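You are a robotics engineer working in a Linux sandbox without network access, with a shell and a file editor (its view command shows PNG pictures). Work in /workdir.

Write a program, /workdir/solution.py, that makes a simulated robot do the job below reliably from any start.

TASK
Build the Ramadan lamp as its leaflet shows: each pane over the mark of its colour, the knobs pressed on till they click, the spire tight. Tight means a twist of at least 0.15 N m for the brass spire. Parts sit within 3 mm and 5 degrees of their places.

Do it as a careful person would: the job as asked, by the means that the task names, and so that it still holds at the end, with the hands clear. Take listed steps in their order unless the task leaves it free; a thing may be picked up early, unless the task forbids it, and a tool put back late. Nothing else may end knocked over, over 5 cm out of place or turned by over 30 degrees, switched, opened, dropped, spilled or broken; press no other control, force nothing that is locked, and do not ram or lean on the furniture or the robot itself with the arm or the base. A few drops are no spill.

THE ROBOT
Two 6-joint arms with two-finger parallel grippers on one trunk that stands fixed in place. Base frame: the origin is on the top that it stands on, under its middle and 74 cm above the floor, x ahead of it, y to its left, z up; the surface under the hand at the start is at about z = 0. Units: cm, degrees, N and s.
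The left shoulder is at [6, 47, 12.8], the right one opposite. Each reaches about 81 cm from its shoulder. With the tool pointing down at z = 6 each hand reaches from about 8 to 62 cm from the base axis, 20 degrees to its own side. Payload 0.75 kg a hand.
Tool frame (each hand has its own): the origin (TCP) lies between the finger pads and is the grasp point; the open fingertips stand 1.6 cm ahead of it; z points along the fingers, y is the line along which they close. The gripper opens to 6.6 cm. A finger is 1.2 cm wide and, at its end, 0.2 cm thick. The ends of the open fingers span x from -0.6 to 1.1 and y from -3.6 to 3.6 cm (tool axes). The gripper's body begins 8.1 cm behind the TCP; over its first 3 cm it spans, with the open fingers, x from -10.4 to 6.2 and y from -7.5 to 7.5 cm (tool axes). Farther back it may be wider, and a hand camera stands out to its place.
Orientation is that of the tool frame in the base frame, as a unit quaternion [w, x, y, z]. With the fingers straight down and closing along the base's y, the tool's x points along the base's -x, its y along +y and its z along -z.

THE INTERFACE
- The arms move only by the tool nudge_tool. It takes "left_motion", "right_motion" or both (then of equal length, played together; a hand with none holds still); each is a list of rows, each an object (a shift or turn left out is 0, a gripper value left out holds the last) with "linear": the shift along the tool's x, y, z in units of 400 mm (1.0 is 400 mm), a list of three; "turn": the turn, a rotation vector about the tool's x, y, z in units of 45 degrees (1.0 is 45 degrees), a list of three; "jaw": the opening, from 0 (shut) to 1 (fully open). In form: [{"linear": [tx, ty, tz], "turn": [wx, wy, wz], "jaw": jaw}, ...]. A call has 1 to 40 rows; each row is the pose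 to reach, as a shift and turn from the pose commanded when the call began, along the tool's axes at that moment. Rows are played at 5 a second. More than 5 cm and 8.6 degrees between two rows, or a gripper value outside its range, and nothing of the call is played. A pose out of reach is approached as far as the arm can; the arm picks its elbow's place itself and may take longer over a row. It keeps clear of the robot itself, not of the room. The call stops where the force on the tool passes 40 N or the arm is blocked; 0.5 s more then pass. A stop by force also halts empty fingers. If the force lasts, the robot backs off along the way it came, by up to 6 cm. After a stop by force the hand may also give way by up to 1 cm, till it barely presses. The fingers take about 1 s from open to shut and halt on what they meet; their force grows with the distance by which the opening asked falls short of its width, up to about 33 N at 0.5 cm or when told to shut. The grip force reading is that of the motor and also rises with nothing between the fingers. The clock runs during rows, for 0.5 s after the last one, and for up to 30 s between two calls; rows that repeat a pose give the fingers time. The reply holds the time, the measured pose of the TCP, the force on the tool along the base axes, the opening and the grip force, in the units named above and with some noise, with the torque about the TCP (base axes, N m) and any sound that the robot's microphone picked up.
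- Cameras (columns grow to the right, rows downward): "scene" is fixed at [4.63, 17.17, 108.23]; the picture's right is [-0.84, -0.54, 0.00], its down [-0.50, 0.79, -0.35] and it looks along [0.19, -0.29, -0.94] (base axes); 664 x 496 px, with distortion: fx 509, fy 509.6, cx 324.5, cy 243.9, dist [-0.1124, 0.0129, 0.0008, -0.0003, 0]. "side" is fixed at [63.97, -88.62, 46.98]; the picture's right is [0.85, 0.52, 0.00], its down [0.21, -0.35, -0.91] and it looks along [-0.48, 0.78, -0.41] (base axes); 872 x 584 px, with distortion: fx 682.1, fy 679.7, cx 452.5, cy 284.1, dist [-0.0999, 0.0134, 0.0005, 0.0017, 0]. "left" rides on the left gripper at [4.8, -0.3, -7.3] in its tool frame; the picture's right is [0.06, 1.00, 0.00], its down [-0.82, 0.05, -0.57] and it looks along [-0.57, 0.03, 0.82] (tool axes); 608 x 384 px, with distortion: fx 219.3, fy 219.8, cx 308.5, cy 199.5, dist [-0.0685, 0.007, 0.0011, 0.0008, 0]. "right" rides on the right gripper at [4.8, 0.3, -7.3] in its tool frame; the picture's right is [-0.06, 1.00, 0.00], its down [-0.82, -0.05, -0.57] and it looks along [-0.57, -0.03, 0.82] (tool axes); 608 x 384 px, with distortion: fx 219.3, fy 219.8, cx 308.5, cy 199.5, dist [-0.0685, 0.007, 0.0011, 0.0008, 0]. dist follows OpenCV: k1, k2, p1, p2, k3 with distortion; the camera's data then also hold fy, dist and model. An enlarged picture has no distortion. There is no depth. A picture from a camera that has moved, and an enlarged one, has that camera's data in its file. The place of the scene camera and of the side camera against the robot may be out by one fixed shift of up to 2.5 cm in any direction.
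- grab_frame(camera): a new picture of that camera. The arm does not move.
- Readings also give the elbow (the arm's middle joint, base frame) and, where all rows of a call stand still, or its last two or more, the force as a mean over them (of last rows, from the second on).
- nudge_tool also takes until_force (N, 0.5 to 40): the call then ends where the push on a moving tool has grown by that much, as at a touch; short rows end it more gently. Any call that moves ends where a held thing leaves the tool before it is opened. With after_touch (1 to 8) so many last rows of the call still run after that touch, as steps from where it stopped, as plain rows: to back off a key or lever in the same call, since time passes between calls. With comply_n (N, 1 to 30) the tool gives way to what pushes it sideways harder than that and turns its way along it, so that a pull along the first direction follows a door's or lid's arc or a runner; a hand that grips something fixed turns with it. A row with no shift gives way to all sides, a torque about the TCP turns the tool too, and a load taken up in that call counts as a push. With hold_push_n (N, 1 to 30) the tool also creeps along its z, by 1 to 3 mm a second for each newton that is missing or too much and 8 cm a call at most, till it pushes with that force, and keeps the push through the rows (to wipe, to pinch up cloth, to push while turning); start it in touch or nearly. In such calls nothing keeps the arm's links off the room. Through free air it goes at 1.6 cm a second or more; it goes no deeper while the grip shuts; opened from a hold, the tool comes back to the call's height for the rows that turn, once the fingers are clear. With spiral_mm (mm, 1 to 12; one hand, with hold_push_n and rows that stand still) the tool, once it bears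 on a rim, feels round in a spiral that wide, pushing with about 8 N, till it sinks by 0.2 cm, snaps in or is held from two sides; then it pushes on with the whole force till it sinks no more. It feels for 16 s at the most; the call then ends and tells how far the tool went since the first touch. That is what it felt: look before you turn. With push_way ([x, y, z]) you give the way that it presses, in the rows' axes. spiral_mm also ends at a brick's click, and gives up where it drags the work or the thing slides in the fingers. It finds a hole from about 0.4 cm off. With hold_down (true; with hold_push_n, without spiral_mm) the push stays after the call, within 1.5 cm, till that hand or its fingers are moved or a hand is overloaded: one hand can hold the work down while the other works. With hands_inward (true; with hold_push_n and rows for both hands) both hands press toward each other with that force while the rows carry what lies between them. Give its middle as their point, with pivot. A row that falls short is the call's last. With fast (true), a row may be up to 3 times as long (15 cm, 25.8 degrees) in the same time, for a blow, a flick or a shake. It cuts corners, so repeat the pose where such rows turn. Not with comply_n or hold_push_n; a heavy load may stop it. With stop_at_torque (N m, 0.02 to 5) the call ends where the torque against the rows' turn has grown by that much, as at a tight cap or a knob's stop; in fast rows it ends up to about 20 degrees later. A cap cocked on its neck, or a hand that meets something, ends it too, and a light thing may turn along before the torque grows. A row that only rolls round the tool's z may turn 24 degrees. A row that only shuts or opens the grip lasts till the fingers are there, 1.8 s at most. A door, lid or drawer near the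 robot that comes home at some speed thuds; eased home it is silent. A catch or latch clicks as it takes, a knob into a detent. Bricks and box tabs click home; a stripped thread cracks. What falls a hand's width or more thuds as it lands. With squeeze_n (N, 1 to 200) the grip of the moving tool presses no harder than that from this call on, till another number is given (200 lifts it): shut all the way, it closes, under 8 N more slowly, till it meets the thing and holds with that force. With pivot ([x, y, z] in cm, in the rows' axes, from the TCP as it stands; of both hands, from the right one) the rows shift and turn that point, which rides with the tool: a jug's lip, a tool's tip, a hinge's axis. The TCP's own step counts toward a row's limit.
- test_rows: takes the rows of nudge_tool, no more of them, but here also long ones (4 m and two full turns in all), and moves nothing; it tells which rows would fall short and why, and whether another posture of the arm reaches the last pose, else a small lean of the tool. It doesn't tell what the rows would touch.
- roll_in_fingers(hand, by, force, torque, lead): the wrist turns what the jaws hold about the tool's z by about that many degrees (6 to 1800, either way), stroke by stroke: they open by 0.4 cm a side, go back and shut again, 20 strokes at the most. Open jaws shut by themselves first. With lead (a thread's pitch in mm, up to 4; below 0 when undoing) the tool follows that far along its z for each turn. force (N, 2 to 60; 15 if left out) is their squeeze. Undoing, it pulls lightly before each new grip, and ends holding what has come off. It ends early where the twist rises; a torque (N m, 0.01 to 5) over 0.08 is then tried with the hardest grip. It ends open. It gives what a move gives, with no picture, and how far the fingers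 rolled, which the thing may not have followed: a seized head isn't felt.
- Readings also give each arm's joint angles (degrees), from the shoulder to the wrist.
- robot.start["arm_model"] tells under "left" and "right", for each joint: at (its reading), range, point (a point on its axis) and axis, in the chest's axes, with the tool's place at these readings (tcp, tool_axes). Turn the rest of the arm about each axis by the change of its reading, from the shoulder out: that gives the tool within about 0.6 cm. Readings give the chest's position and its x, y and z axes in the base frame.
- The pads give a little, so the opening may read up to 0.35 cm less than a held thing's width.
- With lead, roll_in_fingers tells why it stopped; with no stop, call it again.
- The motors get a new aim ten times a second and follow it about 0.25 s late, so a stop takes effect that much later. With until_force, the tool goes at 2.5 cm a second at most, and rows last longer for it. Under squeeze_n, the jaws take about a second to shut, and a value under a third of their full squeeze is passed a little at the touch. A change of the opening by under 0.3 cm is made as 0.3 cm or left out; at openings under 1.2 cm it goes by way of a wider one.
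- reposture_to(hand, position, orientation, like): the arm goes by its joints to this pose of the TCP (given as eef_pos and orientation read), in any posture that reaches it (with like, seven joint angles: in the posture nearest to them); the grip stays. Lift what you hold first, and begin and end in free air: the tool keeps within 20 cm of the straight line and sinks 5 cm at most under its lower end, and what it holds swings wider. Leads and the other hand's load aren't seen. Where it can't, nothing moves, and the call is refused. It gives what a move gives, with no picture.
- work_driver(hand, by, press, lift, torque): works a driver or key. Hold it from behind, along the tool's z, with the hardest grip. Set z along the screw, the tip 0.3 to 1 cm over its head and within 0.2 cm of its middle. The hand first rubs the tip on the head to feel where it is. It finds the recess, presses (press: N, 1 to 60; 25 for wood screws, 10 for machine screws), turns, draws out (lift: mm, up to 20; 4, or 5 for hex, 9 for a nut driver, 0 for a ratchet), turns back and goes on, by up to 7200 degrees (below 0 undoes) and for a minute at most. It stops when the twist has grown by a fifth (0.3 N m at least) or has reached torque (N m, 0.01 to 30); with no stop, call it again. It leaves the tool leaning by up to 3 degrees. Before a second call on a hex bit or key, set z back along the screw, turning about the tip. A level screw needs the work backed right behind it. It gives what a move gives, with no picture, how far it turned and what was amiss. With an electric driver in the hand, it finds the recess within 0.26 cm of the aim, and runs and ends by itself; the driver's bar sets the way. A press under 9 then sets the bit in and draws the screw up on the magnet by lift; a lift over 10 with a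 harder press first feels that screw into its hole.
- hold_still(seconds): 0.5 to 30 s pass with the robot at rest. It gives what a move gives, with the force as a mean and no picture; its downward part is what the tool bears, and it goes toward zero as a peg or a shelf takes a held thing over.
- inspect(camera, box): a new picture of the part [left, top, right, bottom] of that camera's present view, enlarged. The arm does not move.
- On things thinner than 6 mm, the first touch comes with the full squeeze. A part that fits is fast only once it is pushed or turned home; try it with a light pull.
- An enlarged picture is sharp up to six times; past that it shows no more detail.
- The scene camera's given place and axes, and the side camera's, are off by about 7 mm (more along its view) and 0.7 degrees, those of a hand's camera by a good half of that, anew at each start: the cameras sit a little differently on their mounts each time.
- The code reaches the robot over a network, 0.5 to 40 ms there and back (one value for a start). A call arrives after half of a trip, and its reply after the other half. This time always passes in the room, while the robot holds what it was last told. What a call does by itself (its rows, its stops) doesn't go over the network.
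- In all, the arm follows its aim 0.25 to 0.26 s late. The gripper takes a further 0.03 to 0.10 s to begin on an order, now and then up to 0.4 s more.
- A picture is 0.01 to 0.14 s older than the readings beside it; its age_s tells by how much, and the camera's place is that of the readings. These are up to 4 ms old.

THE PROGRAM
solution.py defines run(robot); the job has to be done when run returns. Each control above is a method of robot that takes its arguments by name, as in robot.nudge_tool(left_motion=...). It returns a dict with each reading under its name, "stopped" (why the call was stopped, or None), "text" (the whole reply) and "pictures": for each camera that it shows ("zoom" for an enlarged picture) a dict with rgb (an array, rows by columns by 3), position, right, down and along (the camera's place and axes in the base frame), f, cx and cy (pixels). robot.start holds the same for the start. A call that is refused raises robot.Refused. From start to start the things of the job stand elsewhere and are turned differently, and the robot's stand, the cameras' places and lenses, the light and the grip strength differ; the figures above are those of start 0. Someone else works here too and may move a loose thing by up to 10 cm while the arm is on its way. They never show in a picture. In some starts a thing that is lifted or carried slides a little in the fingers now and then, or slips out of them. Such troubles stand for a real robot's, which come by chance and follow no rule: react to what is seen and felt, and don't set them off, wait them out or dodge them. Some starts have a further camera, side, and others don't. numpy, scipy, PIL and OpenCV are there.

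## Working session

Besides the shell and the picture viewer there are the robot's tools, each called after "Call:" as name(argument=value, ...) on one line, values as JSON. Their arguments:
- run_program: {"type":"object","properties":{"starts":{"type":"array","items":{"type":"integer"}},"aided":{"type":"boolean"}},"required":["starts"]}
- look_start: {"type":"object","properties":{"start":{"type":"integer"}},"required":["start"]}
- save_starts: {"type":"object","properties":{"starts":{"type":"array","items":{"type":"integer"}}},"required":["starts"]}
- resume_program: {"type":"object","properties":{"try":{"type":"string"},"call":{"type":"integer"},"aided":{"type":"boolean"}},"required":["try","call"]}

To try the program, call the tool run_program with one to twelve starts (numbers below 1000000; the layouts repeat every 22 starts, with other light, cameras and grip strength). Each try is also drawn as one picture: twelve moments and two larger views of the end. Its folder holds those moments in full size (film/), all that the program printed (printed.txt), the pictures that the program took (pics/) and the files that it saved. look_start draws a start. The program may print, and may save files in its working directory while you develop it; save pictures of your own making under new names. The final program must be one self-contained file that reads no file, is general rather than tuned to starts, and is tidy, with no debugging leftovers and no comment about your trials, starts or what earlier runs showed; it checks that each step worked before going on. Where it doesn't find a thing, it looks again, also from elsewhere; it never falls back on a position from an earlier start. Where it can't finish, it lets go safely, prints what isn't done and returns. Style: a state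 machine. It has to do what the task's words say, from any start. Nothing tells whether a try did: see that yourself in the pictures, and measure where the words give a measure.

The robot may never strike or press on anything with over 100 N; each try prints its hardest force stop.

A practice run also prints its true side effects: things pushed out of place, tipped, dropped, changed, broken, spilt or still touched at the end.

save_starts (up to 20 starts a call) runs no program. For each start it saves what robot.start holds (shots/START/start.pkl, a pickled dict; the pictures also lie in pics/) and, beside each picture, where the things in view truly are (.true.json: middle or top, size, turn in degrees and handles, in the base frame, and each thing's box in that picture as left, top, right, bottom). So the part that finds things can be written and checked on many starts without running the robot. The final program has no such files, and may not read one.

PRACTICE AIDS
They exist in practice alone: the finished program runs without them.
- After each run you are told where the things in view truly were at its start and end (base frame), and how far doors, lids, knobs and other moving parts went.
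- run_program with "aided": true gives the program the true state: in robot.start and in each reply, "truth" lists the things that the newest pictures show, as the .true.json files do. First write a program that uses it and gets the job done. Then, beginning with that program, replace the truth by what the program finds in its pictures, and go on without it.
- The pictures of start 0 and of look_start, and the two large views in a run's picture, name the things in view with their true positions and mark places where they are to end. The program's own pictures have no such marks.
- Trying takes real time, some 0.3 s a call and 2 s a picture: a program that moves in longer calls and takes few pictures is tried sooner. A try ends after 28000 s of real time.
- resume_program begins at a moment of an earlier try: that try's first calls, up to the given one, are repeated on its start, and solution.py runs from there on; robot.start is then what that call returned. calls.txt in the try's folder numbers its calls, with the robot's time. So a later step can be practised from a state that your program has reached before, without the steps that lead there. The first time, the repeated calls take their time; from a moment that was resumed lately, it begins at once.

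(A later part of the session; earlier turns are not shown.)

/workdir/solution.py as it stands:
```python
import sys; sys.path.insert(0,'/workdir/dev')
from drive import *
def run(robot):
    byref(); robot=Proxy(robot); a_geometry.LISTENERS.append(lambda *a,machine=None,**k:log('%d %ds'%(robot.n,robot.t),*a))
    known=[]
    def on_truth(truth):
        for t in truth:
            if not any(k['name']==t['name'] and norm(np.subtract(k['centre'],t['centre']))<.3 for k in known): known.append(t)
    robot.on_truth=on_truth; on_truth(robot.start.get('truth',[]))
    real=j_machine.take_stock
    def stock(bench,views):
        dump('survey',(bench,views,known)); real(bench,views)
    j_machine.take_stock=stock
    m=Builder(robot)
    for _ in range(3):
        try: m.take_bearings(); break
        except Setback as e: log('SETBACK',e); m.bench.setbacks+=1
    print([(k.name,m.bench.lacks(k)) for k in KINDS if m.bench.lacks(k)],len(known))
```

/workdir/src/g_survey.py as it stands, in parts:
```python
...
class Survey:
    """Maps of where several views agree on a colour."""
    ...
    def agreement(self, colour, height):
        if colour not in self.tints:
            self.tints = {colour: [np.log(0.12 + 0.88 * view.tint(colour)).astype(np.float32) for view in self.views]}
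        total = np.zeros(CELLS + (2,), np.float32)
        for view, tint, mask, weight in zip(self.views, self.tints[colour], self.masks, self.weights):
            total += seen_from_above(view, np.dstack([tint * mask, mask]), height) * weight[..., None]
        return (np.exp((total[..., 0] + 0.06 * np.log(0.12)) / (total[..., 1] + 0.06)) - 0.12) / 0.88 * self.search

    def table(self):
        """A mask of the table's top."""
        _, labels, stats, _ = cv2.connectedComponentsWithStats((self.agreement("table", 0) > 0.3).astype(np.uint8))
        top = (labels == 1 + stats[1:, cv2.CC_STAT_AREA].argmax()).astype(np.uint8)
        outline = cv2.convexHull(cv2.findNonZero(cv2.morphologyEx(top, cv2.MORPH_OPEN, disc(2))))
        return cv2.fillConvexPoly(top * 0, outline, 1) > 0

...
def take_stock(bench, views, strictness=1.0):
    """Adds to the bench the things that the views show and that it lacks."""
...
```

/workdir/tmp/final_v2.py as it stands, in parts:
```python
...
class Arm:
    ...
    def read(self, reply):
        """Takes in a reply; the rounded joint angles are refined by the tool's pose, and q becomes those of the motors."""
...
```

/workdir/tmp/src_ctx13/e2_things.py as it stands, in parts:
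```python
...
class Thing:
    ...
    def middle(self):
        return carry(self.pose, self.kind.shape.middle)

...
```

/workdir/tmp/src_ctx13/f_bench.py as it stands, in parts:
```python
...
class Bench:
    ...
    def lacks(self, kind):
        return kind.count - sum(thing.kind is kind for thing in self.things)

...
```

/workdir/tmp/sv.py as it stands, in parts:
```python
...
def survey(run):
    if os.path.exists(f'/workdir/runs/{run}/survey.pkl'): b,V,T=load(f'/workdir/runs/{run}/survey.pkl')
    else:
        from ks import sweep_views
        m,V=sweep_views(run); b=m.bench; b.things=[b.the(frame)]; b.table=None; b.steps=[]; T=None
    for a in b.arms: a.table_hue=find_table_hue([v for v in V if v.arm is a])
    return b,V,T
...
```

Call:
run_program(starts=[114,170,113,100,102,136,192,158], aided=true)

```text
start 114: the program ran to its end; ended at 376 s after 229 calls; force stops 0; side effects: none; picture: runs/052_start114/film.png
truly, at the start (base frame, cm): six-sided frame middle [16.7, -1.5, 7.3], turned 91.0 degrees; battery candle middle [36.0, 3.4, 4.3], turned -79.0 degrees; red pane middle [29.5, 39.3, 5.7], turned 0.0 degrees; green pane middle [29.5, 26.7, 5.7], turned 0.0 degrees; red pane middle [29.5, 35.1, 5.7], turned 0.0 degrees; green pane middle [29.4, 22.5, 5.7], turned 0.0 degrees; red pane middle [29.5, 30.9, 5.7], turned 0.0 degrees; green pane middle [29.4, 18.3, 5.7], turned 0.0 degrees; six-sided collar middle [36.5, -19.5, 1.7], turned -85.0 degrees; brass dome middle [30.8, -37.1, 5.9], turned -179.0 degrees; large blue bead middle [23.6, 10.9, 1.1], turned -1.0 degrees; small white bead middle [20.3, 48.5, 0.8], turned 144.0 degrees; corner knob middle [28.3, 5.7, 0.6], turned 29.0 degrees; corner knob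 middle [12.3, -31.7, 0.6], turned -119.0 degrees; corner knob middle [31.6, -2.1, 0.6], turned 93.0 degrees; corner knob middle [6.0, -9.0, 0.6], turned 154.0 degrees
truly, at the end (base frame, cm): six-sided frame middle [13.6, 3.0, 7.3], turned 91.0 degrees; battery candle middle [36.0, 3.4, 4.3], turned -79.0 degrees; red pane middle [29.5, 39.3, 5.7], turned 0.0 degrees; green pane middle [29.5, 26.7, 5.7], turned 0.0 degrees; red pane middle [29.5, 35.1, 5.7], turned 0.0 degrees; green pane middle [29.4, 22.5, 5.7], turned 0.0 degrees; red pane middle [29.5, 30.9, 5.7], turned 0.0 degrees; green pane middle [29.4, 18.3, 5.7], turned 0.0 degrees; six-sided collar middle [36.5, -19.5, 1.7], turned -85.0 degrees; brass dome middle [30.8, -37.1, 5.9], turned -179.0 degrees; large blue bead middle [23.6, 10.9, 1.1], turned -1.0 degrees; small white bead middle [20.3, 48.5, 0.8], turned 144.0 degrees; corner knob middle [28.3, 5.7, 0.6], turned 29.0 degrees; corner knob middle [12.3, -31.7, 0.6], turned -119.0 degrees; corner knob middle [31.6, -2.1, 0.6], turned 93.0 degrees; corner knob middle [6.0, -9.0, 0.6], turned 154.0 degrees
[] 17

start 170: the program ran to its end; ended at 239 s after 145 calls; force stops 0; side effects: none; picture: runs/052_start170/film.png
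truly, at the start (base frame, cm): six-sided frame middle [33.7, 5.0, 7.3], turned -12.0 degrees; battery candle middle [48.5, 9.0, 4.3], turned -151.0 degrees; red pane middle [44.1, 44.1, 5.7], turned 4.0 degrees; green pane middle [45.0, 31.5, 5.7], turned 4.0 degrees; red pane middle [44.4, 39.9, 5.7], turned 4.0 degrees; green pane middle [45.2, 27.3, 5.7], turned 4.0 degrees; red pane middle [44.7, 35.7, 5.7], turned 4.0 degrees; green pane middle [45.5, 23.1, 5.7], turned 4.0 degrees; six-sided collar middle [40.4, -16.4, 1.7], turned -92.0 degrees; brass dome middle [58.0, -31.4, 5.9], turned 123.0 degrees; large blue bead middle [16.1, 2.9, 1.1], turned 151.0 degrees; small white bead middle [27.9, 26.1, 0.8], turned -155.0 degrees; corner knob middle [10.2, -8.8, 0.6], turned 116.0 degrees; corner knob middle [29.3, -14.2, 0.6], turned -126.0 degrees; corner knob middle [45.7, -27.6, 0.6], turned 25.0 degrees; corner knob middle [28.8, -10.2, 0.6], turned 29.0 degrees
truly, at the end (base frame, cm): six-sided frame middle [33.7, 5.0, 7.3], turned -12.0 degrees; battery candle middle [48.5, 9.0, 4.3], turned -151.0 degrees; red pane middle [44.1, 44.1, 5.7], turned 4.0 degrees; green pane middle [45.0, 31.5, 5.7], turned 4.0 degrees; red pane middle [44.4, 39.9, 5.7], turned 4.0 degrees; green pane middle [45.2, 27.3, 5.7], turned 4.0 degrees; red pane middle [44.7, 35.7, 5.7], turned 4.0 degrees; green pane middle [45.5, 23.1, 5.7], turned 4.0 degrees; six-sided collar middle [40.4, -16.4, 1.7], turned -92.0 degrees; brass dome middle [58.0, -31.4, 5.9], turned 123.0 degrees; large blue bead middle [16.1, 2.9, 1.1], turned 151.0 degrees; small white bead middle [27.9, 26.1, 0.8], turned -155.0 degrees; corner knob middle [10.2, -8.8, 0.6], turned 116.0 degrees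; corner knob middle [29.3, -14.2, 0.6], turned -126.0 degrees; corner knob middle [45.7, -27.6, 0.6], turned 25.0 degrees; corner knob middle [28.8, -10.2, 0.6], turned 29.0 degrees
[] 16

start 113: the program ran to its end; ended at 239 s after 144 calls; force stops 0; side effects: none; picture: runs/052_start113/film.png
truly, at the start (base frame, cm): six-sided frame middle [19.8, 6.6, 7.3], turned -28.0 degrees; battery candle middle [9.6, 30.6, 4.3], turned 31.0 degrees; red pane middle [38.8, 37.1, 5.7], turned -7.0 degrees; green pane middle [37.3, 24.6, 5.7], turned -7.0 degrees; red pane middle [38.3, 33.0, 5.7], turned -7.0 degrees; green pane middle [36.7, 20.4, 5.7], turned -7.0 degrees; red pane middle [37.8, 28.8, 5.7], turned -7.0 degrees; green pane middle [36.2, 16.3, 5.7], turned -7.0 degrees; six-sided collar middle [41.5, -21.0, 1.7], turned -90.0 degrees; brass dome middle [46.2, -38.0, 5.9], turned -41.0 degrees; large blue bead middle [42.5, 0.9, 1.1], turned -37.0 degrees; small white bead middle [34.4, 1.8, 0.8], turned 53.0 degrees; corner knob middle [12.2, -12.8, 0.6], turned 0.0 degrees; corner knob middle [15.5, -31.4, 1.8], turned -86.0 degrees; corner knob middle [26.7, -33.6, 0.6], turned 17.0 degrees; corner knob middle [38.9, -6.6, 0.6], turned -49.0 degrees
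truly, at the end (base frame, cm): six-sided frame middle [19.8, 6.6, 7.3], turned -28.0 degrees; battery candle middle [9.6, 30.6, 4.3], turned 31.0 degrees; red pane middle [38.8, 37.1, 5.7], turned -7.0 degrees; green pane middle [37.3, 24.6, 5.7], turned -7.0 degrees; red pane middle [38.3, 33.0, 5.7], turned -7.0 degrees; green pane middle [36.7, 20.4, 5.7], turned -7.0 degrees; red pane middle [37.8, 28.8, 5.7], turned -7.0 degrees; green pane middle [36.2, 16.3, 5.7], turned -7.0 degrees; six-sided collar middle [41.5, -21.0, 1.7], turned -90.0 degrees; brass dome middle [46.2, -38.0, 5.9], turned -41.0 degrees; large blue bead middle [42.5, 0.9, 1.1], turned -37.0 degrees; small white bead middle [34.4, 1.8, 0.8], turned 53.0 degrees; corner knob middle [12.2, -12.8, 0.6], turned 0.0 degrees; corner knob middle [15.5, -31.4, 1.8], turned -86.0 degrees; corner knob middle [26.7, -33.6, 0.6], turned 17.0 degrees; corner knob middle [38.9, -6.6, 0.6], turned -49.0 degrees
[] 16

start 100: the program ran to its end; ended at 235 s after 144 calls; force stops 0; side effects: none; picture: runs/052_start100/film.png
truly, at the start (base frame, cm): six-sided frame middle [29.7, 12.1, 7.3], turned -97.0 degrees; battery candle middle [12.2, 19.7, 4.3], turned 13.0 degrees; red pane middle [34.9, 46.7, 5.7], turned -2.0 degrees; green pane middle [34.4, 34.1, 5.7], turned -2.0 degrees; red pane middle [34.7, 42.5, 5.7], turned -2.0 degrees; green pane middle [34.2, 29.9, 5.7], turned -2.0 degrees; red pane middle [34.5, 38.3, 5.7], turned -2.0 degrees; green pane middle [34.0, 25.7, 5.7], turned -2.0 degrees; six-sided collar middle [37.3, -12.7, 1.7], turned -92.0 degrees; brass dome middle [33.0, -36.6, 5.9], turned 175.0 degrees; large blue bead middle [22.9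, 46.1, 1.1], turned -139.0 degrees; small white bead middle [13.4, 8.6, 0.8], turned -39.0 degrees; corner knob middle [42.5, 5.9, 0.6], turned -180.0 degrees; corner knob middle [7.0, -23.0, 0.6], turned -105.0 degrees; corner knob middle [25.4, -4.1, 0.6], turned -82.0 degrees; corner knob middle [27.0, -16.0, 0.6], turned -132.0 degrees
truly, at the end (base frame, cm): six-sided frame middle [29.7, 12.1, 7.3], turned -97.0 degrees; battery candle middle [12.2, 19.7, 4.3], turned 13.0 degrees; red pane middle [34.9, 46.7, 5.7], turned -2.0 degrees; green pane middle [34.4, 34.1, 5.7], turned -2.0 degrees; red pane middle [34.7, 42.5, 5.7], turned -2.0 degrees; green pane middle [34.2, 29.9, 5.7], turned -2.0 degrees; red pane middle [34.5, 38.3, 5.7], turned -2.0 degrees; green pane middle [34.0, 25.7, 5.7], turned -2.0 degrees; six-sided collar middle [37.3, -12.7, 1.7], turned -92.0 degrees; brass dome middle [33.0, -36.6, 5.9], turned 175.0 degrees; large blue bead middle [22.9, 46.1, 1.1], turned -139.0 degrees; small white bead middle [13.4, 8.6, 0.8], turned -39.0 degrees; corner knob middle [42.5, 5.9, 0.6], turned -180.0 degrees; corner knob middle [7.0, -23.0, 0.6], turned -105.0 degrees; corner knob middle [25.4, -4.1, 0.6], turned -82.0 degrees; corner knob middle [27.0, -16.0, 0.6], turned -132.0 degrees
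[] 16

start 102: the program ran to its end; ended at 246 s after 145 calls; force stops 0; side effects: none; picture: runs/052_start102/film.png
truly, at the start (base frame, cm): six-sided frame middle [33.9, -10.5, 7.3], turned -99.0 degrees; battery candle middle [20.5, 26.7, 4.3], turned -96.0 degrees; red pane middle [36.4, 25.2, 5.7], turned -3.0 degrees; green pane middle [35.8, 12.6, 5.7], turned -3.0 degrees; red pane middle [36.2, 21.0, 5.7], turned -3.0 degrees; green pane middle [35.6, 8.4, 5.7], turned -3.0 degrees; red pane middle [36.0, 16.8, 5.7], turned -3.0 degrees; green pane middle [35.4, 4.2, 5.7], turned -3.0 degrees; six-sided collar middle [43.1, -31.2, 1.7], turned -93.0 degrees; brass dome middle [44.6, -50.2, 5.9], turned 176.0 degrees; large blue bead middle [47.0, 8.0, 1.1], turned 134.0 degrees; small white bead middle [26.1, 5.2, 0.8], turned 46.0 degrees; corner knob middle [49.3, -9.2, 0.6], turned -124.0 degrees; corner knob middle [49.0, 0.1, 0.6], turned 147.0 degrees; corner knob middle [14.0, -16.3, 0.6], turned -16.0 degrees; corner knob middle [20.0, -10.7, 0.6], turned 97.0 degrees
truly, at the end (base frame, cm): six-sided frame middle [33.9, -10.5, 7.3], turned -99.0 degrees; battery candle middle [20.5, 26.7, 4.3], turned -96.0 degrees; red pane middle [36.4, 25.2, 5.7], turned -3.0 degrees; green pane middle [35.8, 12.6, 5.7], turned -3.0 degrees; red pane middle [36.2, 21.0, 5.7], turned -3.0 degrees; green pane middle [35.6, 8.4, 5.7], turned -3.0 degrees; red pane middle [36.0, 16.8, 5.7], turned -3.0 degrees; green pane middle [35.4, 4.2, 5.7], turned -3.0 degrees; six-sided collar middle [43.1, -31.2, 1.7], turned -93.0 degrees; brass dome middle [44.6, -50.2, 5.9], turned 176.0 degrees; large blue bead middle [47.0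, 8.0, 1.1], turned 134.0 degrees; small white bead middle [26.1, 5.2, 0.8], turned 46.0 degrees; corner knob middle [49.3, -9.2, 0.6], turned -124.0 degrees; corner knob middle [49.0, 0.1, 0.6], turned 147.0 degrees; corner knob middle [14.0, -16.3, 0.6], turned -16.0 degrees; corner knob middle [20.0, -10.7, 0.6], turned 97.0 degrees
[] 16

start 136: the program ran to its end; ended at 240 s after 145 calls; force stops 0; side effects: none; picture: runs/052_start136/film.png
truly, at the start (base frame, cm): six-sided frame middle [16.7, -1.5, 7.3], turned 91.0 degrees; battery candle middle [36.0, 3.4, 4.3], turned -79.0 degrees; red pane middle [29.5, 39.3, 5.7], turned 0.0 degrees; green pane middle [29.5, 26.7, 5.7], turned 0.0 degrees; red pane middle [29.5, 35.1, 5.7], turned 0.0 degrees; green pane middle [29.4, 22.5, 5.7], turned 0.0 degrees; red pane middle [29.5, 30.9, 5.7], turned 0.0 degrees; green pane middle [29.4, 18.3, 5.7], turned 0.0 degrees; six-sided collar middle [36.5, -19.5, 1.7], turned -85.0 degrees; brass dome middle [30.8, -37.1, 5.9], turned -179.0 degrees; large blue bead middle [23.6, 10.9, 1.1], turned -1.0 degrees; small white bead middle [20.3, 48.5, 0.8], turned 144.0 degrees; corner knob middle [28.3, 5.7, 0.6], turned 29.0 degrees; corner knob middle [12.3, -31.7, 0.6], turned -119.0 degrees; corner knob middle [31.6, -2.1, 0.6], turned 93.0 degrees; corner knob middle [6.0, -9.0, 0.6], turned 154.0 degrees
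truly, at the end (base frame, cm): six-sided frame middle [16.7, -1.5, 7.3], turned 91.0 degrees; battery candle middle [36.0, 3.4, 4.3], turned -79.0 degrees; red pane middle [29.5, 39.3, 5.7], turned 0.0 degrees; green pane middle [29.5, 26.7, 5.7], turned 0.0 degrees; red pane middle [29.5, 35.1, 5.7], turned 0.0 degrees; green pane middle [29.4, 22.5, 5.7], turned 0.0 degrees; red pane middle [29.5, 30.9, 5.7], turned 0.0 degrees; green pane middle [29.4, 18.3, 5.7], turned 0.0 degrees; six-sided collar middle [36.5, -19.5, 1.7], turned -85.0 degrees; brass dome middle [30.8, -37.1, 5.9], turned -179.0 degrees; large blue bead middle [23.6, 10.9, 1.1], turned -1.0 degrees; small white bead middle [20.3, 48.5, 0.8], turned 144.0 degrees; corner knob middle [28.3, 5.7, 0.6], turned 29.0 degrees; corner knob middle [12.3, -31.7, 0.6], turned -119.0 degrees; corner knob middle [31.6, -2.1, 0.6], turned 93.0 degrees; corner knob middle [6.0, -9.0, 0.6], turned 154.0 degrees
[] 16

start 192: the program ran to its end; ended at 235 s after 142 calls; force stops 0; side effects: none; picture: runs/052_start192/film.png
truly, at the start (base frame, cm): six-sided frame middle [33.7, 5.0, 7.3], turned -12.0 degrees; battery candle middle [48.5, 9.0, 4.3], turned -151.0 degrees; red pane middle [44.1, 44.1, 5.7], turned 4.0 degrees; green pane middle [45.0, 31.5, 5.7], turned 4.0 degrees; red pane middle [44.4, 39.9, 5.7], turned 4.0 degrees; green pane middle [45.2, 27.3, 5.7], turned 4.0 degrees; red pane middle [44.7, 35.7, 5.7], turned 4.0 degrees; green pane middle [45.5, 23.1, 5.7], turned 4.0 degrees; six-sided collar middle [40.4, -16.4, 1.7], turned -92.0 degrees; brass dome middle [58.0, -31.4, 5.9], turned 123.0 degrees; large blue bead middle [16.1, 2.9, 1.1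], turned 151.0 degrees; small white bead middle [27.9, 26.1, 0.8], turned -155.0 degrees; corner knob middle [10.2, -8.8, 0.6], turned 116.0 degrees; corner knob middle [29.3, -14.2, 0.6], turned -126.0 degrees; corner knob middle [45.7, -27.6, 0.6], turned 25.0 degrees; corner knob middle [28.8, -10.2, 0.6], turned 29.0 degrees
truly, at the end (base frame, cm): six-sided frame middle [33.7, 5.0, 7.3], turned -12.0 degrees; battery candle middle [48.5, 9.0, 4.3], turned -151.0 degrees; red pane middle [44.1, 44.1, 5.7], turned 4.0 degrees; green pane middle [45.0, 31.5, 5.7], turned 4.0 degrees; red pane middle [44.4, 39.9, 5.7], turned 4.0 degrees; green pane middle [45.2, 27.3, 5.7], turned 4.0 degrees; red pane middle [44.7, 35.7, 5.7], turned 4.0 degrees; green pane middle [45.5, 23.1, 5.7], turned 4.0 degrees; six-sided collar middle [40.4, -16.4, 1.7], turned -92.0 degrees; brass dome middle [58.0, -31.4, 5.9], turned 123.0 degrees; large blue bead middle [16.1, 2.9, 1.1], turned 151.0 degrees; small white bead middle [27.9, 26.1, 0.8], turned -155.0 degrees; corner knob middle [10.2, -8.8, 0.6], turned 116.0 degrees; corner knob middle [29.3, -14.2, 0.6], turned -126.0 degrees; corner knob middle [45.7, -27.6, 0.6], turned 25.0 degrees; corner knob middle [28.8, -10.2, 0.6], turned 29.0 degrees
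[] 16

start 158: the program ran to its end; ended at 235 s after 141 calls; force stops 0; side effects: none; picture: runs/052_start158/film.png
truly, at the start (base frame, cm): six-sided frame middle [16.7, -1.5, 7.3], turned 91.0 degrees; battery candle middle [36.0, 3.4, 4.3], turned -79.0 degrees; red pane middle [29.5, 39.3, 5.7], turned 0.0 degrees; green pane middle [29.5, 26.7, 5.7], turned 0.0 degrees; red pane middle [29.5, 35.1, 5.7], turned 0.0 degrees; green pane middle [29.4, 22.5, 5.7], turned 0.0 degrees; red pane middle [29.5, 30.9, 5.7], turned 0.0 degrees; green pane middle [29.4, 18.3, 5.7], turned 0.0 degrees; six-sided collar middle [36.5, -19.5, 1.7], turned -85.0 degrees; brass dome middle [30.8, -37.1, 5.9], turned -179.0 degrees; large blue bead middle [23.6, 10.9, 1.1], turned -1.0 degrees; small white bead middle [20.3, 48.5, 0.8], turned 144.0 degrees; corner knob middle [28.3, 5.7, 0.6], turned 29.0 degrees; corner knob middle [12.3, -31.7, 0.6], turned -119.0 degrees; corner knob middle [31.6, -2.1, 0.6], turned 93.0 degrees; corner knob middle [6.0, -9.0, 0.6], turned 154.0 degrees
truly, at the end (base frame, cm): six-sided frame middle [16.7, -1.5, 7.3], turned 91.0 degrees; battery candle middle [36.0, 3.4, 4.3], turned -79.0 degrees; red pane middle [29.5, 39.3, 5.7], turned 0.0 degrees; green pane middle [29.5, 26.7, 5.7], turned 0.0 degrees; red pane middle [29.5, 35.1, 5.7], turned 0.0 degrees; green pane middle [29.4, 22.5, 5.7], turned 0.0 degrees; red pane middle [29.5, 30.9, 5.7], turned 0.0 degrees; green pane middle [29.4, 18.3, 5.7], turned 0.0 degrees; six-sided collar middle [36.5, -19.5, 1.7], turned -85.0 degrees; brass dome middle [30.8, -37.1, 5.9], turned -179.0 degrees; large blue bead middle [23.6, 10.9, 1.1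], turned -1.0 degrees; small white bead middle [20.3, 48.5, 0.8], turned 144.0 degrees; corner knob middle [28.3, 5.7, 0.6], turned 29.0 degrees; corner knob middle [12.3, -31.7, 0.6], turned -119.0 degrees; corner knob middle [31.6, -2.1, 0.6], turned 93.0 degrees; corner knob middle [6.0, -9.0, 0.6], turned 154.0 degrees
[] 16
```

```bash
cd /workdir && cp tmp/final_v2.py solution.py && wc -l solution.py && python -c "import ast;ast.parse(open('solution.py').read());print('ok')" && ls && ls src
```

```text
2414 solution.py
ok
build.py
dev
pics
runs
shots
solution.py
src
start0
tmp
__pycache__
a_geometry.py
b_arm.py
c_shapes.py
d_vision.py
e2_things.py
e_room.py
f_bench.py
g_survey.py
h_plan.py
i_skills.py
j_machine.py
```

```bash
cd /workdir && cmp solution.py tmp/final_v2.py && echo same; grep -nE "open\(|pickle|imwrite|imread|np\.save|np\.load|truth|import " solution.py | head -40; echo ---; grep -niE "\b(trial|earlier run|start [0-9]|run 0[0-9]|debug|todo|fixme)\b" solution.py | head; echo ---; sed -n 1,60p solution.py; ls runs | tail -20
```

```text
same
9:import itertools
10:import re
11:from dataclasses import dataclass, replace
12:from functools import lru_cache
14:import cv2
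15:import numpy as np
16:from scipy.spatial.transform import Rotation
---
---
"""Builds the Ramadan lamp: candle, panes, collar, knobs, dome, two beads and the spire.

Both arms are first calibrated on pictures of the lamp's frame and the table is surveyed. Then a
state machine takes one part after the other: it finds the part, plans a grip that suits both the
place where it lies and its seat (by way of the table if there is none), measures it in the fingers
against the lamp, feeds it in and checks the result. Lengths are in cm, angles in degrees and poses
are 4 x 4 matrices.
"""
import itertools
import re
from dataclasses import dataclass, replace
from functools import lru_cache

import cv2
import numpy as np
from scipy.spatial.transform import Rotation

cv2.setNumThreads(1)

# ---------------------------------------------------------------------------------------- geometry

X, Y, Z = 0, 1, 2
UP = np.array([0.0, 0.0, 1.0])
COS30 = np.cos(np.pi / 6)
inv = np.linalg.inv


def norm(v):
    return np.linalg.norm(v, axis=-1)


def unit(v):
    return v / (norm(v)[..., None] + 1e-12)


def wrap(angle, period=360):
    return (angle + period / 2) % period - period / 2


def turn(axis, angle):
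    """Rotations about a coordinate axis; angle may be an array."""
    a = np.radians(np.asarray(angle, float))
    i, j = (axis + 1) % 3, (axis + 2) % 3
    pose = np.zeros(a.shape + (4, 4))
    pose[..., axis, axis] = pose[..., 3, 3] = 1
    pose[..., i, i] = pose[..., j, j] = np.cos(a)
    pose[..., j, i] = np.sin(a)
    pose[..., i, j] = -np.sin(a)
    return pose


def shift(x=0.0, y=0.0, z=0.0):
    xyz = np.stack(np.broadcast_arrays(x, y, z), -1)
    pose = np.tile(np.eye(4), xyz.shape[:-1] + (1, 1))
    pose[..., :3, 3] = xyz
    return pose


def motion(six):
    """Poses from shifts and rotation vectors."""
050_start114
050_start115
050_start130
050_start131
051_start116
051_start117
051_start118
051_start119
051_start120
051_start121
051_start150
051_start170
052_start100
052_start102
052_start113
052_start114
052_start136
052_start158
052_start170
052_start192
```

```bash
cd /workdir && cat src/g_survey.py; cat tmp/sv.py; cat tmp/sw.py
```

```text
from f_bench import *

# -------------------------------------------------------------------------------------- the survey


class Survey:
    """Maps of where several views agree on a colour."""

    def __init__(self, views):
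        self.views, self.masks = views, [view.uncovered([]) for view in views]
        self.tints, self.search = {}, robot_ground() < 2
        x, y = np.moveaxis(map_points(), -1, 0)
        self.weights = []
        for view in views:
            ahead = (x - view.pose[0, 3]) * view.pose[0, 2] + (y - view.pose[1, 3]) * view.pose[1, 2] - view.pose[2, 3] * view.pose[2, 2]
            near = np.exp(-((x - view.pose[0, 3]) ** 2 + (y - view.pose[1, 3]) ** 2) / (2 * 22 ** 2))
            self.weights.append((near * (ahead > 12)).astype(np.float32))

    def cover(self, *bodies):
        """Leaves out of the views what is already known."""
        self.masks = [mask & view.uncovered(bodies) for view, mask in zip(self.views, self.masks)]

    def agreement(self, colour, height):
        if colour not in self.tints:
            self.tints = {colour: [np.log(0.12 + 0.88 * view.tint(colour)).astype(np.float32) for view in self.views]}
        total = np.zeros(CELLS + (2,), np.float32)
        for view, tint, mask, weight in zip(self.views, self.tints[colour], self.masks, self.weights):
            total += seen_from_above(view, np.dstack([tint * mask, mask]), height) * weight[..., None]
        return (np.exp((total[..., 0] + 0.06 * np.log(0.12)) / (total[..., 1] + 0.06)) - 0.12) / 0.88 * self.search

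    def table(self):
        """A mask of the table's top."""
        _, labels, stats, _ = cv2.connectedComponentsWithStats((self.agreement("table", 0) > 0.3).astype(np.uint8))
        top = (labels == 1 + stats[1:, cv2.CC_STAT_AREA].argmax()).astype(np.uint8)
        outline = cv2.convexHull(cv2.findNonZero(cv2.morphologyEx(top, cv2.MORPH_OPEN, disc(2))))
        return cv2.fillConvexPoly(top * 0, outline, 1) > 0

    def candidates(self, kind, strictness):
        """Likely poses for a kind of thing, the best first."""
        best, poses, choice = np.zeros(CELLS, np.float32), [], np.zeros(CELLS, int)
        for rest, support in itertools.product(kind.rests, (0,) if kind in (frame, *FITTINGS) else (0, WOOD_TOP)):
            shares = self.agreement(kind.colour, support + rest.level).astype(np.float32)
            for yaw in rest.yaws:
                stencil = rest.stencil(yaw)
                if kind is leaflet:  # it hides its own back edge
                    stencil *= 2 * (np.arange(len(stencil)) < len(stencil) / 2)[:, None]
                score = cv2.filter2D(shares, -1, stencil, borderType=cv2.BORDER_CONSTANT)
                score *= 1 if rest is kind.rests[0] else 0.88
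                choice[score > best] = len(poses)
                best = np.maximum(best, score)
                poses.append(shift(z=support) @ turn(Z, yaw) @ rest.pose)
        while best.max() > strictness * (0.12 if kind.shape is PANE else 0.28):  # seen edge-on, a pane shows little colour
            cell = np.unravel_index(best.argmax(), CELLS)
            pose = shift(*CORNER + CELL * np.array(cell)) @ poses[choice[cell]]
            self.score = best.max()
            yield pose
            best[footprint(kind.shape, pose, 0.2 + 0.5 * min(kind.shape.radius, 4))] = 0

    def nearest_views(self, point, count):
        def shows(view, mask):
            pixel = view.pixels(point)
            return view.inside(pixel, 8) and mask[int(pixel[1]), int(pixel[0])]
        showing = [view for view, mask in zip(self.views, self.masks) if shows(view, mask)]
        return sorted(showing, key=lambda view: norm(view.pose[:3, 3] - point))[:count]


def recognise(thing, views, others, doubt, afresh=False):
    """Fits a resting thing to the views; afresh, in every way that it may lie. Gives its pose and the overlap."""
    kind, poses = thing.kind, [thing.pose]

    def fit(pose, blurs, yaw_doubt):
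        spread = np.array([doubt, doubt, 0, 0, 0, yaw_doubt])
        return match_outline(kind.shape, kind.colour, pose, views, spread, shift(*carry(pose, kind.shape.middle)), others, blurs)[0]

    alike = [(shape, pose) for shape, pose in others if shape not in (BOARD, RACK)]
    if afresh:
        poses += [shift(*thing.middle[:2], thing.support) @ turn(Z, yaw) @ rest.pose for rest in kind.rests for yaw in rest.few_yaws]
        poses = np.array([fit(pose, (0.3,), 20) for pose in poses])
        poses = poses[np.argsort(-overlap(kind.shape, kind.colour, poses, views, alike))[:3]]
    blurs = [blur for blur in (0.8, 0.4, 0.2, 0.1) if blur <= max(doubt, 0.2)]
    poses = [fit(pose, blurs, 30 * doubt / kind.shape.radius) for pose in poses]
    overlaps = overlap(kind.shape, kind.colour, poses, views, alike)
    return poses[overlaps.argmax()], overlaps.max()


def take_stock(bench, views, strictness=1.0):
    """Adds to the bench the things that the views show and that it lacks."""
    survey, first = Survey(views), bench.table is None
    if first:
        bench.table = survey.table()
    survey.search &= bench.table
    survey.cover(*[thing.body for thing in bench.things if thing.kind not in (board, rack)])
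    for kind in filter(bench.lacks, KINDS):
        for pose in itertools.islice(survey.candidates(kind, strictness), kind.count + 3):
            thing, fits = Thing(kind, pose), 1
            if kind is rack and any(norm(other.middle - thing.middle) < 8 for other in bench.things if other.kind is board):
                continue
            if kind not in (collar, *FITTINGS):
                bench.set_down(thing)
            if kind.shape not in (PANE, LEAFLET, RACK):
                thing.pose, fits = recognise(thing, survey.nearest_views(thing.middle, 3), bench.bodies(), 0.3)
            thing.note = (survey.score, fits)
            if fits > 0.4 * strictness:
                bench.things.append(thing)
                if kind not in (board, rack):
                    survey.cover(thing.body)
            if not bench.lacks(kind):
                break
    if first:
        bench.ground = robot_ground()
        wood = cv2.morphologyEx((survey.agreement("wood", 1.1) > 0.35).astype(np.uint8), cv2.MORPH_OPEN, disc(0.4)) > 0
        for thing in bench.things:
            if thing.kind is collar and thing.support > 0.5:
                bench.ground[footprint(*thing.body, 0) | wood & footprint(*thing.body, 4)] = WOOD_TOP
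        off_table = cv2.dilate(bench.table.astype(np.uint8), disc(3)) == 0
        bench.ground[off_table & (map_points()[..., 0] > 18)] = 99
from lv import *
import g_survey
def survey(run):
    if os.path.exists(f'/workdir/runs/{run}/survey.pkl'): b,V,T=load(f'/workdir/runs/{run}/survey.pkl')
    else:
        from ks import sweep_views
        m,V=sweep_views(run); b=m.bench; b.things=[b.the(frame)]; b.table=None; b.steps=[]; T=None
    for a in b.arms: a.table_hue=find_table_hue([v for v in V if v.arm is a])
    return b,V,T
if __name__=='__main__':
  for run in sys.argv[1:]:
    b,V,T=survey(run); t0=time.time()
    old=g_survey.recognise; L=[]
    def rec(thing,*a,**k):
        r=old(thing,*a,**k); L.append((thing.kind.name,thing.middle[:2].round(1).tolist(),round(float(r[1]),2))); return r
    g_survey.recognise=rec
    take_stock(b,V); g_survey.recognise=old
    print(run,b.left.table_hue,b.right.table_hue,[(k.name,b.lacks(k)) for k in KINDS if b.lacks(k)],'%.0fs'%(time.time()-t0))
    print('   ',' '.join('%s %s %.2f/%.2f'%(t.kind.name,t.middle[:2].round(1),*t.note) for t in b.things if t.kind in (knob,spire,dome,collar,board,white_bead,blue_bead,candle)))
    print('    rejected',[l for l in L if l[2]<=0.4])
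from sv import *
run=sys.argv[1]; b,V,T=survey(run); S=Survey(V)
ims=[]
for c,h in (('brass',.65),('wood',1.1),('white',.8),('table',0)):
    a=S.agreement(c,h); ims.append(cv2.cvtColor((255*np.clip(a,0,1)).astype(np.uint8)[::-1,::-1],cv2.COLOR_GRAY2BGR))
mont(ims,'m.png',2,760)
mont([bgr(v) for v in V[11:]]+[bgr(V[7])],'m2.png',4,400)
for a in b.arms: print(a.errors)
```

```bash
cd /workdir/tmp && cat lv.py | head -40; nproc; cat ../dev/survey_only.py | tail -50; ls ../runs/052_start170; cat ../runs/051_start170/printed.txt | head -80; echo ------; cat ../runs/050_start114/printed.txt | head -80
```

```text
import sys,json; sys.path.insert(0,'/workdir/dev')
from drive import *
from show import bgr,dots,mont
byref()
def machine(run,n=None):
    ns=sorted(int(re.search(r'c(\d+)\.pkl',p).group(1)) for p in glob.glob(f'/workdir/runs/{run}/c[0-9]*.pkl'))
    k=ns[-1] if n is None else max([m for m in ns if m<=n] or ns[:1])
    m=load(f'/workdir/runs/{run}/c{k}.pkl')[0]
    for a in m.bench.arms: [a.__dict__.setdefault(*kv) for kv in (('sore',[]),('berth',0.),('balks',0),('table_hue',np.float32([-.24,.13])))]
    return m
def view(run,n,b,width=6.6,side=None):
    files=sorted(int(os.path.basename(f).split('_')[0]) for f in glob.glob(f'/workdir/runs/{run}/pics/*_zoom.json'))
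    calls=[int(l.split()[0]) for l in open(f'/workdir/runs/{run}/calls.txt') if 'inspect' in l][-len(files):]
    n=files[calls.index(n)]
    p=json.load(open(f'/workdir/runs/{run}/pics/{n:03d}_zoom.json')); p['rgb']=cv2.imread(f'/workdir/runs/{run}/pics/{n:03d}_zoom.png')[...,::-1].copy()
    best=None
    for a in b.arms:
        if side and a.side!=side: continue
        w=a.width; a.width=width; v=View(a,p); a.width=w
        if np.isfinite(v.q).all() and (best is None or norm(v.pose[:3,3]-a.shoulder[:3,3])<norm(best.pose[:3,3]-best.arm.shoulder[:3,3])): best=v
    return best
2
import sys; sys.path.insert(0,'/workdir/dev')
from drive import *
def run(robot):
    byref(); robot=Proxy(robot); a_geometry.LISTENERS.append(lambda *a,machine=None,**k:log('%d %ds'%(robot.n,robot.t),*a))
    known=[]
    def on_truth(truth):
        for t in truth:
            if not any(k['name']==t['name'] and norm(np.subtract(k['centre'],t['centre']))<.3 for k in known): known.append(t)
    robot.on_truth=on_truth; on_truth(robot.start.get('truth',[]))
    real=j_machine.take_stock
    def stock(bench,views):
        dump('survey',(bench,views,known)); real(bench,views)
    j_machine.take_stock=stock
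    m=Builder(robot)
    for _ in range(3):
        try: m.take_bearings(); break
        except Setback as e: log('SETBACK',e); m.bench.setbacks+=1
    print([(k.name,m.bench.lacks(k)) for k in KINDS if m.bench.lacks(k)],len(known))
calls.txt
film
film.png
log.txt
pics
printed.txt
solution.py
survey.pkl
Setback at 1117 s: the collar does not go in.
Setback at 1884 s: the white bead is not where it was.
Setback at 1917 s: the white bead is not where it was.
The spire is tightened with 0.42 N m.
The lamp is built.
------
Setback at 891 s: the green pane is not where it was.
Setback at 1322 s: the knob is not home.
Setback at 1537 s: the fingers have not got the knob.
Setback at 1813 s: the right arm was stopped: out of reach.
Setback at 1831 s: the right arm was stopped: out of reach.
Setback at 1872 s: the right arm was stopped: stopped in row 8 (right hand): the held thing left the tool.
The spire is tightened with 0.41 N m.
The lamp is built.
```

```bash
cd /workdir/tmp && cat > sv2.py <<'E'
from sv import *
run=sys.argv[1]
b,V,T=survey(run)
take_stock(b,V)
print(run,[(k.name,b.lacks(k)) for k in KINDS if b.lacks(k)])
for t in b.things:
    print('   ',t.kind.name,t.middle.round(1),np.round(getattr(t,'note',0),2))
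S=Survey(V)
a=S.agreement('table',0)
im=cv2.cvtColor((255*np.clip(a,0,1)).astype(np.uint8),cv2.COLOR_GRAY2BGR)
cs,_=cv2.findContours(b.table.astype(np.uint8),cv2.RETR_EXTERNAL,cv2.CHAIN_APPROX_SIMPLE)
cv2.drawContours(im,cs,-1,(0,0,255),1)
for t in b.things:
    c=((t.middle[:2]-CORNER)/CELL).astype(int)
    cv2.circle(im,(int(c[1]),int(c[0])),4,(0,200,0),1)
cv2.imwrite(f'tb_{run}.png',im[::-1,::-1])
E
for r in 052_start170 052_start114 052_start192 052_start136; do python sv2.py $r > sv2_$r.txt 2>&1 & done; wait; cat sv2_052*.txt
```

```text
052_start114 []
    frame [13.5  3.1  7.3] 0
    leaflet [56.4  4.6 19. ] [0.76 1.  ]
    collar [ 36.6 -19.3   1.7] [0.86 0.91]
    dome [ 31.1 -37.    5.8] [0.82 0.83]
    board [ 20. -26.   1.] [0.91 0.97]
    rack [29.2 29.   1.4] [0.73 1.  ]
    red pane [29.  39.4  5.7] [0.52 1.  ]
    red pane [29.2 31.   5.7] [0.44 1.  ]
    red pane [29.2 35.2  5.7] [0.4 1. ]
    green pane [29.2 22.4  5.7] [0.46 1.  ]
    green pane [29.4 18.4  5.7] [0.43 1.  ]
    green pane [29.2 26.8  5.7] [0.24 1.  ]
    candle [35.8  3.6  4.3] [0.77 0.89]
    spire [ 5.  20.4  1.3] [0.56 0.64]
    blue bead [23.3 11.   1.1] [0.83 0.85]
    white bead [19.9 48.6  0.8] [0.77 0.79]
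    knob [31.9 -1.9  0.7] [0.64 0.63]
    knob [ 49.9 -35.7   1.2] [0.59 0.59]
    knob [28.1  5.9  0.7] [0.58 0.63]
    knob [41.2  7.   0.7] [0.57 0.6 ]
    knob [ 12.  -31.4   0.7] [0.57 0.6 ]
    knob [ 5.9 -9.   0.7] [0.51 0.6 ]
052_start136 []
    frame [16.8 -1.4  7.3] 0
    leaflet [56.6  4.2 19. ] [0.75 1.  ]
    collar [ 36.7 -19.5   1.7] [0.87 0.91]
    dome [ 30.6 -36.7   5.8] [0.82 0.84]
    board [ 20.1 -26.    1. ] [0.91 0.97]
    rack [29.6 28.8  1.4] [0.74 1.  ]
    red pane [29.4 39.4  5.7] [0.57 1.  ]
    red pane [29.6 35.2  5.7] [0.42 1.  ]
    red pane [29.4 30.8  5.7] [0.42 1.  ]
    green pane [29.6 18.4  5.7] [0.53 1.  ]
    green pane [29.6 22.4  5.7] [0.43 1.  ]
    green pane [ 34.6 -64.    4.5] [0.27 1.  ]
    candle [36.1  3.4  4.3] [0.81 0.91]
    spire [ 5.2 20.4  1.3] [0.59 0.65]
    blue bead [23.6 11.   1.1] [0.87 0.88]
    white bead [20.3 48.5  0.8] [0.74 0.78]
    knob [32.1 -2.   0.7] [0.64 0.59]
    knob [28.3  5.8  0.7] [0.6  0.58]
    knob [41.4  6.9  1.2] [0.57 0.67]
    knob [ 12.  -31.5   0.7] [0.57 0.63]
    knob [ 50.  -35.4   0.7] [0.56 0.61]
    knob [ 6.2 -8.7  1.2] [0.56 0.63]
052_start170 []
    frame [33.6  5.   7.3] 0
    leaflet [63.  4. 19.] [0.71 1.  ]
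    collar [ 40.3 -16.3   1.7] [0.86 0.91]
    dome [ 58.  -31.7   5.8] [0.77 0.79]
    board [ 24.8 -21.    1. ] [0.9  0.96]
    rack [44.8 33.6  1.4] [0.72 1.  ]
    red pane [44.2 44.   5.7] [0.66 1.  ]
    red pane [44.8 35.6  5.7] [0.6 1. ]
    red pane [44.4 39.8  5.7] [0.46 1.  ]
    green pane [45.4 23.   5.7] [0.68 1.  ]
    green pane [45.  31.4  5.7] [0.65 1.  ]
    green pane [45.2 27.2  5.7] [0.63 1.  ]
    candle [48.5  8.9  4.3] [0.68 0.85]
    spire [27.4 41.9  1.3] [0.63 0.62]
    blue bead [16.   2.9  1.1] [0.81 0.85]
    white bead [63.1 70.3  0.8] [0.61 0.59]
    knob [ 28.5 -13.9   0.7] [0.72 0.75]
    knob [ 28.5 -10.1   0.7] [0.67 0.8 ]
    knob [ 20.  -20.9   0.7] [0.58 0.65]
    knob [ 45.6 -27.6   0.7] [0.5 0.6]
    knob [ 47.4 -36.7   0.7] [0.49 0.55]
    knob [10.  -8.8  0.7] [0.46 0.5 ]
052_start192 []
    frame [33.9  5.2  7.3] 0
    leaflet [63.4  4.6 19. ] [0.72 1.  ]
    collar [ 40.7 -16.1   1.7] [0.88 0.91]
    dome [ 58.4 -31.4   5.8] [0.8  0.83]
    board [ 25.3 -21.    1. ] [0.9  0.96]
    rack [45.  33.8  1.4] [0.74 1.  ]
    red pane [44.8 35.8  5.7] [0.55 1.  ]
    red pane [44.4 44.4  5.7] [0.45 1.  ]
    red pane [44.6 40.   5.7] [0.44 1.  ]
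    green pane [45.6 23.4  5.7] [0.61 1.  ]
    green pane [45.2 31.8  5.7] [0.58 1.  ]
    green pane [45.4 27.6  5.7] [0.5 1. ]
    candle [48.7  9.2  4.3] [0.76 0.93]
    spire [27.5 42.1  1.3] [0.61 0.68]
    blue bead [16.3  2.9  1.1] [0.86 0.85]
    white bead [28.  26.2  0.8] [0.79 0.81]
    knob [ 29.  -13.8   0.7] [0.69 0.73]
    knob [28.9 -9.9  0.7] [0.65 0.78]
    knob [ 20.6 -20.7   0.7] [0.58 0.62]
    knob [ 46.1 -27.4   0.7] [0.56 0.63]
    knob [ 48.  -36.5   0.7] [0.55 0.6 ]
    knob [10.4 -8.7  0.7] [0.44 0.57]
```

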